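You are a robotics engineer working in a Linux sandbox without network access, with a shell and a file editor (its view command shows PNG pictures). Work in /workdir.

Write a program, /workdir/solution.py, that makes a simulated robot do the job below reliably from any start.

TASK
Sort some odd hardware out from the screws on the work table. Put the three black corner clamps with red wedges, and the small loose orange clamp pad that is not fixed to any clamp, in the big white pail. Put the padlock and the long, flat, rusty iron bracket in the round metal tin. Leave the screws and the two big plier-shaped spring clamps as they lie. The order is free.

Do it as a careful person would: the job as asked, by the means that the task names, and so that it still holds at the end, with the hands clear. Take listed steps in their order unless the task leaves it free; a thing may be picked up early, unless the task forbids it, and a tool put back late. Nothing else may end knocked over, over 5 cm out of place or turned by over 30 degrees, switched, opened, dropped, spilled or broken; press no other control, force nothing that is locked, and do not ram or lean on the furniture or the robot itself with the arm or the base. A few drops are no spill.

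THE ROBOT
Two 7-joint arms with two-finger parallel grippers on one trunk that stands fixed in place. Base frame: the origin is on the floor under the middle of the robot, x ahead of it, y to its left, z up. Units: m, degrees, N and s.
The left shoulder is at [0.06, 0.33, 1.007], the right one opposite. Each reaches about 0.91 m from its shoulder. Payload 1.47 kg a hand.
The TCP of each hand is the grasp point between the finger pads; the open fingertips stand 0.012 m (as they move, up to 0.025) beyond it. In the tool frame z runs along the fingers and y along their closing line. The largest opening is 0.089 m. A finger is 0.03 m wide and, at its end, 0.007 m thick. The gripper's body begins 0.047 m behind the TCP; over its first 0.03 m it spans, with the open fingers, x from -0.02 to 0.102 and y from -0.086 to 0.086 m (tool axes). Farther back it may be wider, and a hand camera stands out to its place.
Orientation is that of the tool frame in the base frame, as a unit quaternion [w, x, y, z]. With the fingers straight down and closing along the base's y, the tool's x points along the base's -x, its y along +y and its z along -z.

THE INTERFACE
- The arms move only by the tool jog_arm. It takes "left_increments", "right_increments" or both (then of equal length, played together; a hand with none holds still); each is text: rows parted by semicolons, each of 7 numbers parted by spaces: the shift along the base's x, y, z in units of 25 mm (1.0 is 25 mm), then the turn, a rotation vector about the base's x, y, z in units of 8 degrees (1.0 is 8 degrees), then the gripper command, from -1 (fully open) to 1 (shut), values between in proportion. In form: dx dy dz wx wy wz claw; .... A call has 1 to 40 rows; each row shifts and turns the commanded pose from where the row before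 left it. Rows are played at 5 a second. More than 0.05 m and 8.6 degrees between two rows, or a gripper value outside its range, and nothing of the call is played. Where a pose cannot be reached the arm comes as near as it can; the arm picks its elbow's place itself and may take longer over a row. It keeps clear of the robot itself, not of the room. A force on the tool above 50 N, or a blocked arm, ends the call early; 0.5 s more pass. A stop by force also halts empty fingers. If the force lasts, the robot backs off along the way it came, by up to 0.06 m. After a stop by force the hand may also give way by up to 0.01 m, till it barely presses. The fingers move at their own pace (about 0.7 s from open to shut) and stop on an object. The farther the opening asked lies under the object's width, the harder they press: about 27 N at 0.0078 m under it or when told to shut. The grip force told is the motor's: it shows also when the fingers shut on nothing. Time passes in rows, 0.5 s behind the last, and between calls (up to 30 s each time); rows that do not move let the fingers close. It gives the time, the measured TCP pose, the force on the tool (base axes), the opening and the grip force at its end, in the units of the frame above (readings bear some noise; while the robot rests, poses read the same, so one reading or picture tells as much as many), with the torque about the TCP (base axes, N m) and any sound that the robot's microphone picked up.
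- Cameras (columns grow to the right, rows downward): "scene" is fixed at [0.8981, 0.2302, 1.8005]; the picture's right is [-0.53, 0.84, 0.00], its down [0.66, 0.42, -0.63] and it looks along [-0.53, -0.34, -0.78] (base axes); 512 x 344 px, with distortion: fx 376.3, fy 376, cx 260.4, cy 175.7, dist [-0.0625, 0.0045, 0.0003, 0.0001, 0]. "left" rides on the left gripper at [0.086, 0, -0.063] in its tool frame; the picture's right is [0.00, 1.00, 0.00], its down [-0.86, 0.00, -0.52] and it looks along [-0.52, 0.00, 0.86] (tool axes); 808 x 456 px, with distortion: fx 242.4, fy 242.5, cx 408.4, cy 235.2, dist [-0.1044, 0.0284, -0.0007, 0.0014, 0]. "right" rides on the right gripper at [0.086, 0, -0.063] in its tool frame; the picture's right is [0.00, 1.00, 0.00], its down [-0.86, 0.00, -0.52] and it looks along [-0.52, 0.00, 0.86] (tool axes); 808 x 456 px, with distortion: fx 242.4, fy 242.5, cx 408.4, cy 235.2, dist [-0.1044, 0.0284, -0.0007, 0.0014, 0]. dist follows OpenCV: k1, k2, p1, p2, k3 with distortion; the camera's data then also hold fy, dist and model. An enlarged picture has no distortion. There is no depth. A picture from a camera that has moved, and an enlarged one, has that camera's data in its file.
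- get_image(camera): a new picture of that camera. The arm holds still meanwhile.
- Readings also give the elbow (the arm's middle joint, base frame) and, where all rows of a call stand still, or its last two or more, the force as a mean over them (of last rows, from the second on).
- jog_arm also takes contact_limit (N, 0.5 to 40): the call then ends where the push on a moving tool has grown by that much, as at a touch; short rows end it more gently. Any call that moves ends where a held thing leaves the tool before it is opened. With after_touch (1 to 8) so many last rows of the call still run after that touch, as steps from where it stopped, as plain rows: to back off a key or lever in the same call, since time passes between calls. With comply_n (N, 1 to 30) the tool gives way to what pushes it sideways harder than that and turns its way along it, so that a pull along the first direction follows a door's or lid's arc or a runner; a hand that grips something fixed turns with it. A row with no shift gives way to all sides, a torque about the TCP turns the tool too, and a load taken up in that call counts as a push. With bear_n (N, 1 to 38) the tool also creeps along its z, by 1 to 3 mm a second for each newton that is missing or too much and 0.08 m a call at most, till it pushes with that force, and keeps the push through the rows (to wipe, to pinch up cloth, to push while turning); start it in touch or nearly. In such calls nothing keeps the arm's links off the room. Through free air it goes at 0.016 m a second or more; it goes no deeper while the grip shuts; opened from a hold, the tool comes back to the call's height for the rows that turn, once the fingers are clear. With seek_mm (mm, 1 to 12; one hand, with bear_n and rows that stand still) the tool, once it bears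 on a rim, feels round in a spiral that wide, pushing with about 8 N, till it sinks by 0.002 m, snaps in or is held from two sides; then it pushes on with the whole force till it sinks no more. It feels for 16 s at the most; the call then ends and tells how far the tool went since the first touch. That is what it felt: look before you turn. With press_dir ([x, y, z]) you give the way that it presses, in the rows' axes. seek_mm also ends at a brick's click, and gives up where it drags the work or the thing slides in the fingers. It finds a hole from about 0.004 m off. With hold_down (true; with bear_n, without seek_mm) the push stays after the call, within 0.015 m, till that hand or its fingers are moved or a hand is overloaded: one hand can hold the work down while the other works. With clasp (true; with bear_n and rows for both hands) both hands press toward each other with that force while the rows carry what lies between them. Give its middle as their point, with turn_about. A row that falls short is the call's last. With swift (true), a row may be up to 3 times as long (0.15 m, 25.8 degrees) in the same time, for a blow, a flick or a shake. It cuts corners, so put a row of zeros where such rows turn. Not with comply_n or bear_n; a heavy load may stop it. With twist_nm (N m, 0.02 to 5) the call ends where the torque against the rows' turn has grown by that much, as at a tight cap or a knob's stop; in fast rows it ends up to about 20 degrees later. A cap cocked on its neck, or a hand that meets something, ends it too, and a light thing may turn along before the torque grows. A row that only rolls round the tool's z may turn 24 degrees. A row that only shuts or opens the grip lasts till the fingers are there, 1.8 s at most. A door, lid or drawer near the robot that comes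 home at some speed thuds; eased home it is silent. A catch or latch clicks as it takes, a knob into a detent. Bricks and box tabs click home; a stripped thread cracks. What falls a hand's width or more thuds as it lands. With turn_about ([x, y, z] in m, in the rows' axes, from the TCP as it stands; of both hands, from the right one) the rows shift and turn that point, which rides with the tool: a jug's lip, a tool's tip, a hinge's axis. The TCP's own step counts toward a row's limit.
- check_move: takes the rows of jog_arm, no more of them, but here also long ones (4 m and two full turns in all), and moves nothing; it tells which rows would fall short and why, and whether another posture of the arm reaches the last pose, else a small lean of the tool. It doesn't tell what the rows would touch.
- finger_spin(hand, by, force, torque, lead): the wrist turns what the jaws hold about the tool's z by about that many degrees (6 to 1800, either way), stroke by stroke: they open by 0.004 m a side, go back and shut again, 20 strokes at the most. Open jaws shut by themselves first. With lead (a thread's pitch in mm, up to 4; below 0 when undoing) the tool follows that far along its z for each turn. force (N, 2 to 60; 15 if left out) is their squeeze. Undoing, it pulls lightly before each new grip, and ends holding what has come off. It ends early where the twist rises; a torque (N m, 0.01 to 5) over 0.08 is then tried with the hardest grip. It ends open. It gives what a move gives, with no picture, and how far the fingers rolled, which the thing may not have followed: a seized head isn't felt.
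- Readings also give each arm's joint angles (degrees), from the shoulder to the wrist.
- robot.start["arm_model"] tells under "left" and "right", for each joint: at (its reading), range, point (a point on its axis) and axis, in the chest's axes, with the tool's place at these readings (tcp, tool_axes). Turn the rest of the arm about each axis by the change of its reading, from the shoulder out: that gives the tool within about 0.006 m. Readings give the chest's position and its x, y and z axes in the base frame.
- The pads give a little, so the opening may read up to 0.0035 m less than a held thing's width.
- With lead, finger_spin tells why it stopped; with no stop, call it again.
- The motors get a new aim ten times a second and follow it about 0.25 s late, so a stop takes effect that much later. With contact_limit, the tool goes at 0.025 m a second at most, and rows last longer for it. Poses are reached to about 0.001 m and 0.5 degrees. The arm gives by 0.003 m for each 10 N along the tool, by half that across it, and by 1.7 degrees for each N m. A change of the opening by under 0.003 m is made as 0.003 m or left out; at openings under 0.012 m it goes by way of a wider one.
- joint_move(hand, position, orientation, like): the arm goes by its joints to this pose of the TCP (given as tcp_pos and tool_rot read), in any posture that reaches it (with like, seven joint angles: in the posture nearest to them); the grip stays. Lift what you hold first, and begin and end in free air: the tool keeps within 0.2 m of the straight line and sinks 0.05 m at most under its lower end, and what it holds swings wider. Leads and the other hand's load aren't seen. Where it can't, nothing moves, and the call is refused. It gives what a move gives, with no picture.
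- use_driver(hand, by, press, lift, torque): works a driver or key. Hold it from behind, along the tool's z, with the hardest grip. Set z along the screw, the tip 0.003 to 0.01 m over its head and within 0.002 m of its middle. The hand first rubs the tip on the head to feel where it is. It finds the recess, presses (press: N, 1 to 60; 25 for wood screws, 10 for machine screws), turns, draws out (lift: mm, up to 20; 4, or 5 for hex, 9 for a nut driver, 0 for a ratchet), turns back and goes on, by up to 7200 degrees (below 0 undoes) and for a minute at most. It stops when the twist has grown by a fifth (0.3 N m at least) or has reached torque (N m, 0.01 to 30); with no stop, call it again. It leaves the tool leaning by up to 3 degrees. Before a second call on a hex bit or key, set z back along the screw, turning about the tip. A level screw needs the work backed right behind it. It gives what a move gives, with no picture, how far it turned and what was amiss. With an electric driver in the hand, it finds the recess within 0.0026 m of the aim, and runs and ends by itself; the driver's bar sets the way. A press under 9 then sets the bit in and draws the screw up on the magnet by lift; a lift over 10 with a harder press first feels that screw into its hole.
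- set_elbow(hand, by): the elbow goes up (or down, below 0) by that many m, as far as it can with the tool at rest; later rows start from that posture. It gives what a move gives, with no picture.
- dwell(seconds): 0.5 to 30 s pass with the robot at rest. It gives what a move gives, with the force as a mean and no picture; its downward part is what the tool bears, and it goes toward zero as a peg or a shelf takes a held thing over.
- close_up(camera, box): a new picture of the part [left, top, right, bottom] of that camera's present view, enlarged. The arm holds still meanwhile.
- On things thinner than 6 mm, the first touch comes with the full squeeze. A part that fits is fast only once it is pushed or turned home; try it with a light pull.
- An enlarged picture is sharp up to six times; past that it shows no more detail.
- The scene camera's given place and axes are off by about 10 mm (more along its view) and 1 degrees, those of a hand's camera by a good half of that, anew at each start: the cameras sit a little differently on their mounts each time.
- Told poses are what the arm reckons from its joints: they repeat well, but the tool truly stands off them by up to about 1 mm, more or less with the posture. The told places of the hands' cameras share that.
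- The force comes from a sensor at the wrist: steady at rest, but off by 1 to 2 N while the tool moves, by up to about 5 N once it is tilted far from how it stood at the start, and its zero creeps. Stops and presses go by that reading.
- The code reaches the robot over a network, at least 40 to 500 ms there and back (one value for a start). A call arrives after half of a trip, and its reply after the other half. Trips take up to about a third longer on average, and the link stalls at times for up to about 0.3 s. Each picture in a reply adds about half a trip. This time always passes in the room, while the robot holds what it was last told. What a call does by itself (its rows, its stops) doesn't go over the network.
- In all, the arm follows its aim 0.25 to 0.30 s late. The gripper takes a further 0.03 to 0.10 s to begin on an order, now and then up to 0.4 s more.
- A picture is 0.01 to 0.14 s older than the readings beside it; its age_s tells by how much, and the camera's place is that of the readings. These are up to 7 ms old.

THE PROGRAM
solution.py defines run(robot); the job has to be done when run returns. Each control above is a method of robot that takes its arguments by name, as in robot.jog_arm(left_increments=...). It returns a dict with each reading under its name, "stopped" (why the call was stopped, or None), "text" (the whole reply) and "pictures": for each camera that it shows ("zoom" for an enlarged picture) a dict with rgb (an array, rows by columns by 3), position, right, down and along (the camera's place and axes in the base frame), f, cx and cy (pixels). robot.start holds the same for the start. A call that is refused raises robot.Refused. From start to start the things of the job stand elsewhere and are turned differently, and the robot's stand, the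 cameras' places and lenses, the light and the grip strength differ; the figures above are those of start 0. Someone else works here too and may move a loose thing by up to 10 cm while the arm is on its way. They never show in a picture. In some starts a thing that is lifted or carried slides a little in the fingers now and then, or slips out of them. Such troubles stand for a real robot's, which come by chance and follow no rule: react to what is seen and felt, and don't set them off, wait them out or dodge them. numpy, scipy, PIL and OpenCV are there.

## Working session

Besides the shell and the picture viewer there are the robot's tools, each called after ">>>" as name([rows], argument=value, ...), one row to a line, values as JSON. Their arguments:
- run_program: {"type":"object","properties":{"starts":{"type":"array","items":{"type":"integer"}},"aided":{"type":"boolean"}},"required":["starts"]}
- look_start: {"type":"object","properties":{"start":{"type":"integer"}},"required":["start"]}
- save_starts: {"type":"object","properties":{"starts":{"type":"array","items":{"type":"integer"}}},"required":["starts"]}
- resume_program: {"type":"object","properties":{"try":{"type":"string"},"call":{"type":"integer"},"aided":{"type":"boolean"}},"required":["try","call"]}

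Start 0 reads:
t: 0.0
left_tcp_pos: [0.3157, 0.055, 1.2773]
left_tool_rot: [0.0, 0.0, 1.0, 0.0]
left_ft_force: [0.0, 0.0, 0.0]
left_torque: [0.0, 0.0, 0.0]
left_width: 0.0887
left_gripper_force: 0.0
left_joint angles: [40.6, -5.1, 5.7, 68.9, 0.6, 116.2, -133.4]
left_elbow: [0.076, 0.3091, 1.3032]
right_tcp_pos: [0.2425, -0.2083, 1.3112]
right_tool_rot: [-0.002, 0.001, 1.0, 0.002]
right_ft_force: [0.0, 0.0, 0.0]
right_torque: [0.0, 0.0, 0.0]
right_width: 0.0887
right_gripper_force: 0.0
right_joint angles: [56.3, -27.9, -10.5, 80.2, -5.7, 127.0, -136.4]
right_elbow: [0.0171, -0.4109, 1.2899]
chest position: [0.0001, 0.0001, 1.0071]
chest axes: [[1.0, -0.0002, 0.0], [0.0002, 1.0, 0.0], [0.0, 0.0, 1.0]]
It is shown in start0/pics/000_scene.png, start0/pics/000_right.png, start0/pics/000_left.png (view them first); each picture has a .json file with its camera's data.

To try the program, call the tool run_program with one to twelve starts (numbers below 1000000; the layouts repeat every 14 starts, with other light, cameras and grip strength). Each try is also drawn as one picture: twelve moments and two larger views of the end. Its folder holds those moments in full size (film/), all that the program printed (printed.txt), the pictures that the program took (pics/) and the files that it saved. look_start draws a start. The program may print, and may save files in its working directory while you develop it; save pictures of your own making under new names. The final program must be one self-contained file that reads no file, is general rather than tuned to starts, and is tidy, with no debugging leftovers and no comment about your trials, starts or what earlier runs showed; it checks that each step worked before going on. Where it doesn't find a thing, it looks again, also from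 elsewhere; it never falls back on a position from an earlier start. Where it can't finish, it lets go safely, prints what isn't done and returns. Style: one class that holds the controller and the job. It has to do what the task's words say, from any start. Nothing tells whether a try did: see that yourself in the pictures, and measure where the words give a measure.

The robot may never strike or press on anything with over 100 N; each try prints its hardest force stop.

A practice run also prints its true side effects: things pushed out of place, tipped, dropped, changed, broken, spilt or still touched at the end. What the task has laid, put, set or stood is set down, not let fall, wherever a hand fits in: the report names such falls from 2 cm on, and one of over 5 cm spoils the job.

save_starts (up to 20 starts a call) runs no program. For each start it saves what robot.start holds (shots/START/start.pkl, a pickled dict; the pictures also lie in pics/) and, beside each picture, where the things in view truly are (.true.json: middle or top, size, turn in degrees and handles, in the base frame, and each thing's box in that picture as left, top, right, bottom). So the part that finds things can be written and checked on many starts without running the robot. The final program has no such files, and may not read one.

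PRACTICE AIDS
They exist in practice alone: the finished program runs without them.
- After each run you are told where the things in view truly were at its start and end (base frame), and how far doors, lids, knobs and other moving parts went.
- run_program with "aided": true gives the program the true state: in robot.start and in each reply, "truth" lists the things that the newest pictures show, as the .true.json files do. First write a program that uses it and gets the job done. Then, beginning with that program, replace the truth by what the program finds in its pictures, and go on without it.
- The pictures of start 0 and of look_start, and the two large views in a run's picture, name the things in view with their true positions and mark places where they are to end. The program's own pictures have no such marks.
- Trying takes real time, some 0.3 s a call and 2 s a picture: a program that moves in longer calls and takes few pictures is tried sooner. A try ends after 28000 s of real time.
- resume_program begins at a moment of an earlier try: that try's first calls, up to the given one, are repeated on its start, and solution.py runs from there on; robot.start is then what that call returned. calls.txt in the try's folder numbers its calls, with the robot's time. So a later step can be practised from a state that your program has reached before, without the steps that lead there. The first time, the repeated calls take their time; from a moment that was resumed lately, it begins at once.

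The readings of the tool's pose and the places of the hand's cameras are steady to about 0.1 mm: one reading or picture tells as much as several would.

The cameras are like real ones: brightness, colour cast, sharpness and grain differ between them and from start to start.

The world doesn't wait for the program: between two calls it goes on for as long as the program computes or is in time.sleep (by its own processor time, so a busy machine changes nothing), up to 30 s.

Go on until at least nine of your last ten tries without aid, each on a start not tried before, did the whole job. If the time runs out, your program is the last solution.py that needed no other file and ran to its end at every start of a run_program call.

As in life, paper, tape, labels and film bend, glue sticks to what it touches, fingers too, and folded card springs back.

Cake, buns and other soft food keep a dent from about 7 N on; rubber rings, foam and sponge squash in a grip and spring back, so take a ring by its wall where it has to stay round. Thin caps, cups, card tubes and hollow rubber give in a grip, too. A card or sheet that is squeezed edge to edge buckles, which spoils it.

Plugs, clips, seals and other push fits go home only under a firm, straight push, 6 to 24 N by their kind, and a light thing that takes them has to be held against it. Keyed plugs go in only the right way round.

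```bash
cd /workdir; ls -laR . | head -50; cat start0/pics/*.json; nproc; free -g; python3 -c "import sys, numpy, scipy, cv2, PIL; print(sys.version, numpy.__version__, scipy.__version__, cv2.__version__, PIL.__version__)"; pip list 2>/dev/null
```

```text
.:
total 16
drwxr-xr-x  4 agent agent 4096 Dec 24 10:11 .
drwxr-xr-x 22 root  root  4096 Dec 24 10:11 ..
drwxr-xr-x  2 agent agent 4096 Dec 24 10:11 pics
drwxr-xr-x  3 agent agent 4096 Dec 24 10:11 start0

./pics:
total 8
drwxr-xr-x 2 agent agent 4096 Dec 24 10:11 .
drwxr-xr-x 4 agent agent 4096 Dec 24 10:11 ..

./start0:
total 12
drwxr-xr-x 3 agent agent 4096 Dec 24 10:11 .
drwxr-xr-x 4 agent agent 4096 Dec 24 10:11 ..
drwxr-xr-x 2 agent agent 4096 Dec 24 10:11 pics

./start0/pics:
total 1288
drwxr-xr-x 2 agent agent   4096 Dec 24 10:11 .
drwxr-xr-x 3 agent agent   4096 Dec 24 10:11 ..
-rw-r--r-- 1 agent agent    274 Jan  1  1970 000_left.json
-rw-r--r-- 1 agent agent 541074 Jan  1  1970 000_left.png
-rw-r--r-- 1 agent agent    274 Jan  1  1970 000_right.json
-rw-r--r-- 1 agent agent 483685 Jan  1  1970 000_right.png
-rw-r--r-- 1 agent agent    275 Jan  1  1970 000_scene.json
-rw-r--r-- 1 agent agent 263740 Jan  1  1970 000_scene.png
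{"position": [0.2299, 0.0552, 1.34], "right": [0.0007, 1.0, -0.0002], "down": [0.8564, -0.0004, 0.5163], "along": [0.5163, -0.0005, -0.8564], "f": 242.4, "cx": 408.4, "cy": 235.2, "fy": 242.5, "dist": [-0.1044, 0.0284, -0.0007, 0.0014, 0], "model": "radial", "age_s": 0.045}{"position": [0.1569, -0.2087, 1.374], "right": [0.0014, 1.0, 0.0039], "down": [0.8579, -0.0033, 0.5138], "along": [0.5138, 0.0026, -0.8579], "f": 242.4, "cx": 408.4, "cy": 235.2, "fy": 242.5, "dist": [-0.1044, 0.0284, -0.0007, 0.0014, 0], "model": "radial", "age_s": 0.032}{"position": [0.8981, 0.2302, 1.8005], "right": [-0.5349, 0.8449, 0.0], "down": [0.6572, 0.4161, -0.6285], "along": [-0.531, -0.3362, -0.7778], "f": 376.3, "cx": 260.4, "cy": 175.7, "fy": 376.0, "dist": [-0.0625, 0.0045, 0.0003, 0.0001, 0], "model": "radial", "age_s": 0.066}2
               total        used        free      shared  buff/cache   available
Mem:               3           0           3           0           0           3
Swap:              0           0           0
3.13.15 (main, Aug  5 2026, 12:25:43) [GCC 15.3.0] 2.3.5 1.16.1 4.12.0 12.3.0
```

View /workdir/start0/pics/000_scene.png

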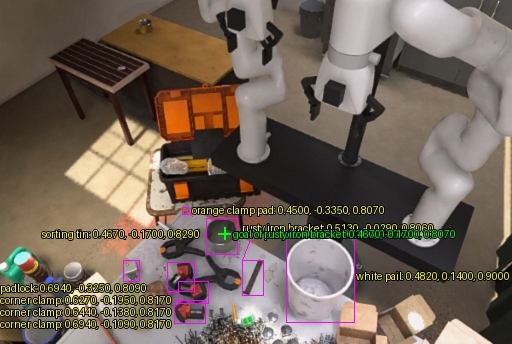

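View /workdir/start0/pics/000_right.png

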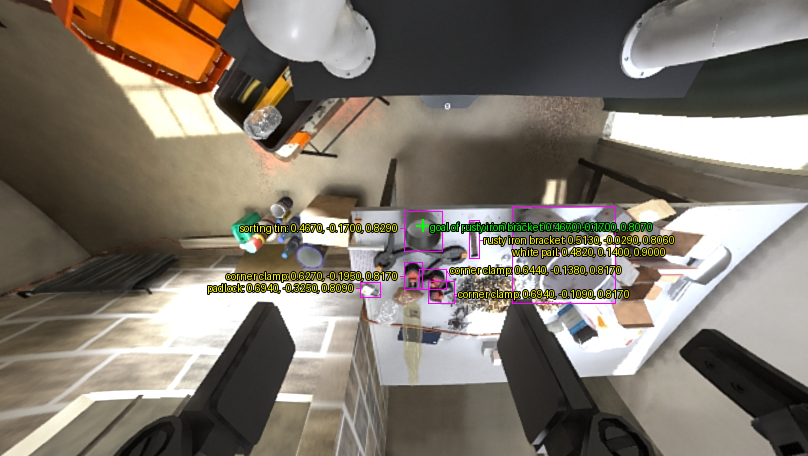

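View /workdir/start0/pics/000_left.png

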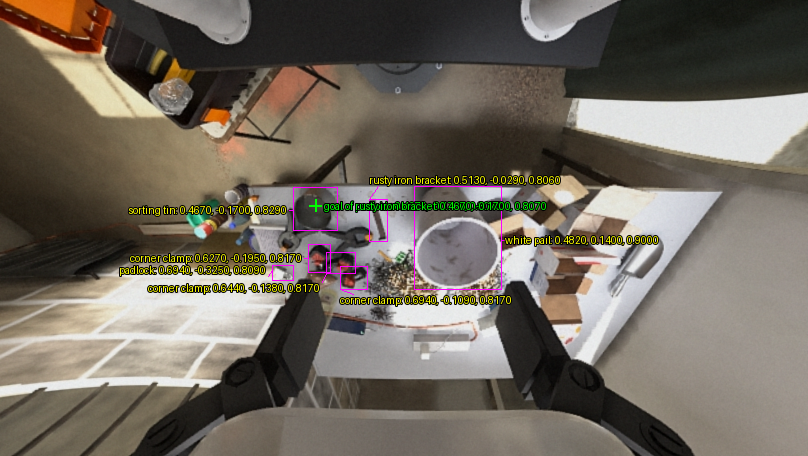

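>>> save_starts(starts=[0,1,2,3,4,5,6,7,8,9,10,11,12,13,14,15,16,17,18,19])

```text
shots/0: start.pkl, pics/000_scene.true.json, pics/000_right.true.json, pics/000_left.true.json
shots/1: start.pkl, pics/000_scene.true.json, pics/000_right.true.json, pics/000_left.true.json
shots/2: start.pkl, pics/000_scene.true.json, pics/000_right.true.json, pics/000_left.true.json
shots/3: start.pkl, pics/000_scene.true.json, pics/000_right.true.json, pics/000_left.true.json
shots/4: start.pkl, pics/000_scene.true.json, pics/000_right.true.json, pics/000_left.true.json
shots/5: start.pkl, pics/000_scene.true.json, pics/000_right.true.json, pics/000_left.true.json
shots/6: start.pkl, pics/000_scene.true.json, pics/000_right.true.json, pics/000_left.true.json
shots/7: start.pkl, pics/000_scene.true.json, pics/000_right.true.json, pics/000_left.true.json
shots/8: start.pkl, pics/000_scene.true.json, pics/000_right.true.json, pics/000_left.true.json
shots/9: start.pkl, pics/000_scene.true.json, pics/000_right.true.json, pics/000_left.true.json
shots/10: start.pkl, pics/000_scene.true.json, pics/000_right.true.json, pics/000_left.true.json
shots/11: start.pkl, pics/000_scene.true.json, pics/000_right.true.json, pics/000_left.true.json
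shots/12: start.pkl, pics/000_scene.true.json, pics/000_right.true.json, pics/000_left.true.json
shots/13: start.pkl, pics/000_scene.true.json, pics/000_right.true.json, pics/000_left.true.json
shots/14: start.pkl, pics/000_scene.true.json, pics/000_right.true.json, pics/000_left.true.json
shots/15: start.pkl, pics/000_scene.true.json, pics/000_right.true.json, pics/000_left.true.json
shots/16: start.pkl, pics/000_scene.true.json, pics/000_right.true.json, pics/000_left.true.json
shots/17: start.pkl, pics/000_scene.true.json, pics/000_right.true.json, pics/000_left.true.json
shots/18: start.pkl, pics/000_scene.true.json, pics/000_right.true.json, pics/000_left.true.json
shots/19: start.pkl, pics/000_scene.true.json, pics/000_right.true.json, pics/000_left.true.json
```

```bash
cd /workdir; ls -R shots/0; cat shots/0/pics/*.true.json; python3 -c "
import pickle
d=pickle.load(open('shots/0/start.pkl','rb'))
for k,v in d.items():
    if k=='pictures':
        for c,p in v.items(): print(c,{a:(b.shape if hasattr(b,'shape') else b) for a,b in p.items()})
    else: print(k,repr(v))
"
```

```text
shots/0:
pics
start.pkl

shots/0/pics:
000_left.json
000_left.png
000_left.true.json
000_right.json
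000_right.png
000_right.true.json
000_scene.json
000_scene.png
000_scene.true.json
{"time_s": 0.0, "things": [{"name": "padlock", "centre": [0.694, -0.325, 0.809], "size": [0.038, 0.062, 0.017], "yaw": -35.0, "tilt": 0, "foot_top_z": [0.8, 0.817], "box": [272, 265, 293, 280]}, {"name": "sorting tin", "centre": [0.467, -0.17, 0.829], "size": [0.091, 0.089, 0.057], "yaw": -90.0, "tilt": 0, "foot_top_z": [0.8, 0.857], "box": [293, 187, 337, 230]}, {"name": "corner clamp", "centre": [0.627, -0.195, 0.817], "size": [0.076, 0.052, 0.034], "yaw": 178.0, "tilt": 0, "foot_top_z": [0.8, 0.834], "box": [308, 244, 330, 272]}, {"name": "white pail", "centre": [0.482, 0.14, 0.9], "size": [0.15, 0.146, 0.2], "yaw": -90.0, "tilt": 0, "foot_top_z": [0.8, 1.0], "box": [414, 186, 501, 289]}, {"name": "corner clamp", "centre": [0.644, -0.138, 0.817], "size": [0.076, 0.052, 0.034], "yaw": 108.0, "tilt": 0, "foot_top_z": [0.8, 0.834], "box": [326, 252, 355, 273]}, {"name": "corner clamp", "centre": [0.694, -0.109, 0.817], "size": [0.076, 0.052, 0.034], "yaw": -60.0, "tilt": 0, "foot_top_z": [0.8, 0.834], "box": [340, 266, 367, 289]}, {"name": "orange clamp pad", "centre": [0.45, -0.335, 0.807], "size": [0.018, 0.012, 0.014], "yaw": -92.0, "tilt": 0, "foot_top_z": [0.8, 0.814]}, {"name": "rusty iron bracket", "centre": [0.513, -0.029, 0.806], "size": [0.111, 0.02, 0.012], "yaw": -168.0, "tilt": 0, "foot_top_z": [0.8, 0.812], "box": [369, 199, 387, 241]}]}{"time_s": 0.0, "things": [{"name": "padlock", "centre": [0.694, -0.325, 0.809], "size": [0.038, 0.062, 0.017], "yaw": -35.0, "tilt": 0, "foot_top_z": [0.8, 0.817], "box": [360, 282, 380, 297]}, {"name": "sorting tin", "centre": [0.467, -0.17, 0.829], "size": [0.091, 0.089, 0.057], "yaw": -90.0, "tilt": 0, "foot_top_z": [0.8, 0.857], "box": [404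, 211, 442, 251]}, {"name": "corner clamp", "centre": [0.627, -0.195, 0.817], "size": [0.076, 0.052, 0.034], "yaw": 178.0, "tilt": 0, "foot_top_z": [0.8, 0.834], "box": [404, 262, 422, 289]}, {"name": "white pail", "centre": [0.482, 0.14, 0.9], "size": [0.15, 0.146, 0.2], "yaw": -90.0, "tilt": 0, "foot_top_z": [0.8, 1.0], "box": [512, 206, 615, 303]}, {"name": "corner clamp", "centre": [0.644, -0.138, 0.817], "size": [0.076, 0.052, 0.034], "yaw": 108.0, "tilt": 0, "foot_top_z": [0.8, 0.834], "box": [419, 269, 446, 289]}, {"name": "corner clamp", "centre": [0.694, -0.109, 0.817], "size": [0.076, 0.052, 0.034], "yaw": -60.0, "tilt": 0, "foot_top_z": [0.8, 0.834], "box": [428, 281, 454, 303]}, {"name": "orange clamp pad", "centre": [0.45, -0.335, 0.807], "size": [0.018, 0.012, 0.014], "yaw": -92.0, "tilt": 0, "foot_top_z": [0.8, 0.814]}, {"name": "rusty iron bracket", "centre": [0.513, -0.029, 0.806], "size": [0.111, 0.02, 0.012], "yaw": -168.0, "tilt": 0, "foot_top_z": [0.8, 0.812], "box": [469, 220, 479, 258]}]}{"time_s": 0.0, "things": [{"name": "padlock", "centre": [0.694, -0.325, 0.809], "size": [0.038, 0.062, 0.017], "yaw": -35.0, "tilt": 0, "foot_top_z": [0.8, 0.817], "box": [123, 260, 139, 281]}, {"name": "sorting tin", "centre": [0.467, -0.17, 0.829], "size": [0.091, 0.089, 0.057], "yaw": -90.0, "tilt": 0, "foot_top_z": [0.8, 0.857], "box": [206, 218, 237, 254]}, {"name": "corner clamp", "centre": [0.627, -0.195, 0.817], "size": [0.076, 0.052, 0.034], "yaw": 178.0, "tilt": 0, "foot_top_z": [0.8, 0.834], "box": [167, 262, 194, 291]}, {"name": "white pail", "centre": [0.482, 0.14, 0.9], "size": [0.15, 0.146, 0.2], "yaw": -90.0, "tilt": 0, "foot_top_z": [0.8, 1.0], "box": [286, 236, 354, 322]}, {"name": "corner clamp", "centre": [0.644, -0.138, 0.817], "size": [0.076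, 0.052, 0.034], "yaw": 108.0, "tilt": 0, "foot_top_z": [0.8, 0.834], "box": [178, 281, 208, 303]}, {"name": "corner clamp", "centre": [0.694, -0.109, 0.817], "size": [0.076, 0.052, 0.034], "yaw": -60.0, "tilt": 0, "foot_top_z": [0.8, 0.834], "box": [174, 300, 205, 323]}, {"name": "orange clamp pad", "centre": [0.45, -0.335, 0.807], "size": [0.018, 0.012, 0.014], "yaw": -92.0, "tilt": 0, "foot_top_z": [0.8, 0.814], "box": [182, 207, 188, 214]}, {"name": "rusty iron bracket", "centre": [0.513, -0.029, 0.806], "size": [0.111, 0.02, 0.012], "yaw": -168.0, "tilt": 0, "foot_top_z": [0.8, 0.812], "box": [242, 260, 263, 295]}]}stopped None
text 't: 0.0\nleft_tcp_pos: [0.3157, 0.055, 1.2773]\nleft_tool_rot: [0.0, 0.0, 1.0, 0.0]\nleft_ft_force: [0.0, 0.0, 0.0]\nleft_torque: [0.0, 0.0, 0.0]\nleft_width: 0.0887\nleft_gripper_force: 0.0\nleft_joint angles: [40.6, -5.1, 5.7, 68.9, 0.6, 116.2, -133.4]\nleft_elbow: [0.076, 0.3091, 1.3032]\nright_tcp_pos: [0.2425, -0.2083, 1.3112]\nright_tool_rot: [-0.002, 0.001, 1.0, 0.002]\nright_ft_force: [0.0, 0.0, 0.0]\nright_torque: [0.0, 0.0, 0.0]\nright_width: 0.0887\nright_gripper_force: 0.0\nright_joint angles: [56.3, -27.9, -10.5, 80.2, -5.7, 127.0, -136.4]\nright_elbow: [0.0171, -0.4109, 1.2899]\nchest position: [0.0001, 0.0001, 1.0071]\nchest axes: [[1.0, -0.0002, 0.0], [0.0002, 1.0, 0.0], [0.0, 0.0, 1.0]]'
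t 0.0
left_tcp_pos [0.3157, 0.055, 1.2773]
left_tool_rot [0.0, 0.0, 1.0, 0.0]
left_ft_force [0.0, 0.0, 0.0]
left_torque [0.0, 0.0, 0.0]
left_width 0.0887
left_gripper_force 0.0
left_joint angles [40.6, -5.1, 5.7, 68.9, 0.6, 116.2, -133.4]
left_elbow [0.076, 0.3091, 1.3032]
right_tcp_pos [0.2425, -0.2083, 1.3112]
right_tool_rot [-0.002, 0.001, 1.0, 0.002]
right_ft_force [0.0, 0.0, 0.0]
right_torque [0.0, 0.0, 0.0]
right_width 0.0887
right_gripper_force 0.0
right_joint angles [56.3, -27.9, -10.5, 80.2, -5.7, 127.0, -136.4]
right_elbow [0.0171, -0.4109, 1.2899]
chest position [0.0001, 0.0001, 1.0071]
chest axes [[1.0, -0.0002, 0.0], [0.0002, 1.0, 0.0], [0.0, 0.0, 1.0]]
scene {'position': (3,), 'right': (3,), 'down': (3,), 'along': (3,), 'f': 376.3, 'cx': 260.4, 'cy': 175.7, 'fy': 376.0, 'dist': (5,), 'model': 'radial', 'age_s': 0.066, 'rgb': (344, 512, 3)}
right {'position': (3,), 'right': (3,), 'down': (3,), 'along': (3,), 'f': 242.4, 'cx': 408.4, 'cy': 235.2, 'fy': 242.5, 'dist': (5,), 'model': 'radial', 'age_s': 0.032, 'rgb': (456, 808, 3)}
left {'position': (3,), 'right': (3,), 'down': (3,), 'along': (3,), 'f': 242.4, 'cx': 408.4, 'cy': 235.2, 'fy': 242.5, 'dist': (5,), 'model': 'radial', 'age_s': 0.045, 'rgb': (456, 808, 3)}
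arm_model {'left': {'at': [40.64, -5.11, 5.68, 68.9, 0.58, 116.19, -133.44], 'range': [[-175.0, 175.0], [-116.0, 118.0], [-175.0, 175.0], [-3.0, 181.0], [-175.0, 175.0], [-95.0, 178.0], [-175.0, 175.0]], 'point': [[0.06, 0.33, 0.0], [0.06, 0.33, 0.0], [0.0402, 0.347, 0.2918], [0.0763, 0.3092, 0.2965], [0.2636, 0.1103, 0.5171], [0.2636, 0.1103, 0.5171], [0.3159, 0.0551, 0.4201]], 'axis': [[0.0, 0.0, -1.0], [0.6513, 0.7588, 0.0], [0.0675, -0.058, -0.996], [0.7229, 0.6909, 0.0088], [-0.6172, 0.6515, -0.4412], [0.726, 0.6877, -0.0002], [0.0003, 0.0, 1.0]], 'slides': [False, False, False, False, False, False, False], 'tcp': [0.3158, 0.0551, 0.2703], 'tool_axes': [[-1.0, -0.0001, 0.0003], [-0.0001, 1.0, 0.0], [-0.0003, 0.0, -1.0]]}, 'right': {'at': [56.29, -27.86, -10.5, 80.25, -5.74, 127.03, -136.43], 'range': [[-175.0, 175.0], [-116.0, 118.0], [-175.0, 175.0], [-3.0, 181.0], [-175.0, 175.0], [-95.0, 178.0], [-175.0, 175.0]], 'point': [[0.06, -0.33, 0.0], [0.06, -0.33, 0.0], [-0.016, -0.4439, 0.259], [0.0173, -0.4112, 0.2832], [0.1881, -0.2617, 0.5511], [0.1881, -0.2617, 0.5511], [0.2429, -0.2089, 0.4541]], 'axis': [[0.0, 0.0, 1.0], [-0.8319, 0.555, 0.0], [-0.2593, -0.3887, 0.8841], [-0.7286, 0.6797, 0.0851], [0.5809, 0.5472, 0.6026], [-0.6886, 0.7251, 0.0053], [-0.0033, 0.0042, -1.0]], 'slides': [False, False, False, False, False, False, False], 'tcp': [0.2424, -0.2083, 0.3043], 'tool_axes': [[-1.0, 0.0008, 0.0033], [0.0008, 1.0, 0.0042], [-0.0033, 0.0042, -1.0]]}}
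```

```bash
cd /workdir; python3 -c "
import json,pickle
for s in range(20):
    t=json.load(open(f'shots/{s}/pics/000_scene.true.json'))['things']
    d=pickle.load(open(f'shots/{s}/start.pkl','rb'))
    print('--',s,d['left_tcp_pos'],d['right_tcp_pos'],d['chest position'],d['chest axes'][0],d['pictures']['scene']['position'],d['pictures']['scene']['f'],d['pictures']['left']['f'],d['pictures']['right']['f'])
    for x in sorted(t,key=lambda x:x['name']): print('   ',x['name'],x['centre'],x['size'],x['yaw'],x['tilt'],x['foot_top_z'])
"
python3 -c "
from PIL import Image
import numpy as np
ims=[Image.open(f'/workdir/shots/{s}/pics/000_scene.png') for s in range(16)]
W=Image.new('RGB',(512*4,344*4))
for i,m in enumerate(ims): W.paste(m,(512*(i%4),344*(i//4)))
W.save('/workdir/pics/scenes.png')
"
```

```text
-- 0 [0.3157, 0.055, 1.2773] [0.2425, -0.2083, 1.3112] [0.0001, 0.0001, 1.0071] [1.0, -0.0002, 0.0] [0.8981 0.2302 1.8005] 376.3 242.4 242.4
    corner clamp [0.627, -0.195, 0.817] [0.076, 0.052, 0.034] 178.0 0 [0.8, 0.834]
    corner clamp [0.644, -0.138, 0.817] [0.076, 0.052, 0.034] 108.0 0 [0.8, 0.834]
    corner clamp [0.694, -0.109, 0.817] [0.076, 0.052, 0.034] -60.0 0 [0.8, 0.834]
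    orange clamp pad [0.45, -0.335, 0.807] [0.018, 0.012, 0.014] -92.0 0 [0.8, 0.814]
    padlock [0.694, -0.325, 0.809] [0.038, 0.062, 0.017] -35.0 0 [0.8, 0.817]
    rusty iron bracket [0.513, -0.029, 0.806] [0.111, 0.02, 0.012] -168.0 0 [0.8, 0.812]
    sorting tin [0.467, -0.17, 0.829] [0.091, 0.089, 0.057] -90.0 0 [0.8, 0.857]
    white pail [0.482, 0.14, 0.9] [0.15, 0.146, 0.2] -90.0 0 [0.8, 1.0]
-- 1 [0.3826, 0.0827, 1.1996] [0.27, -0.1717, 1.2989] [0.0, 0.0, 1.007] [1.0, -0.0002, 0.0] [ 0.7664 -0.4939  1.7921] 306.4 242.4 242.4
    bagged 30 mm crystal button [0.582, 0.079, 0.804] [0.03, 0.03, 0.008] -90.0 0 [0.8, 0.808]
    corner clamp [0.627, -0.195, 0.817] [0.076, 0.052, 0.034] 178.0 0 [0.8, 0.834]
    corner clamp [0.644, -0.138, 0.817] [0.076, 0.052, 0.034] 108.0 0 [0.8, 0.834]
    corner clamp [0.694, -0.109, 0.817] [0.076, 0.052, 0.034] -60.0 0 [0.8, 0.834]
    orange clamp pad [0.448, -0.323, 0.807] [0.018, 0.012, 0.014] -105.0 0 [0.8, 0.814]
    padlock [0.698, -0.299, 0.809] [0.038, 0.062, 0.017] -142.0 0 [0.8, 0.817]
    rusty iron bracket [0.46, -0.016, 0.806] [0.111, 0.02, 0.012] -176.0 0 [0.8, 0.812]Traceback (most recent call last):
  File "<string>", line 7, in <module>
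    for x in sorted(t,key=lambda x:x['name']): print('   ',x['name'],x['centre'],x['size'],x['yaw'],x['tilt'],x['foot_top_z'])
                                                                                 ~^^^^^^^^
KeyError: 'size'
```

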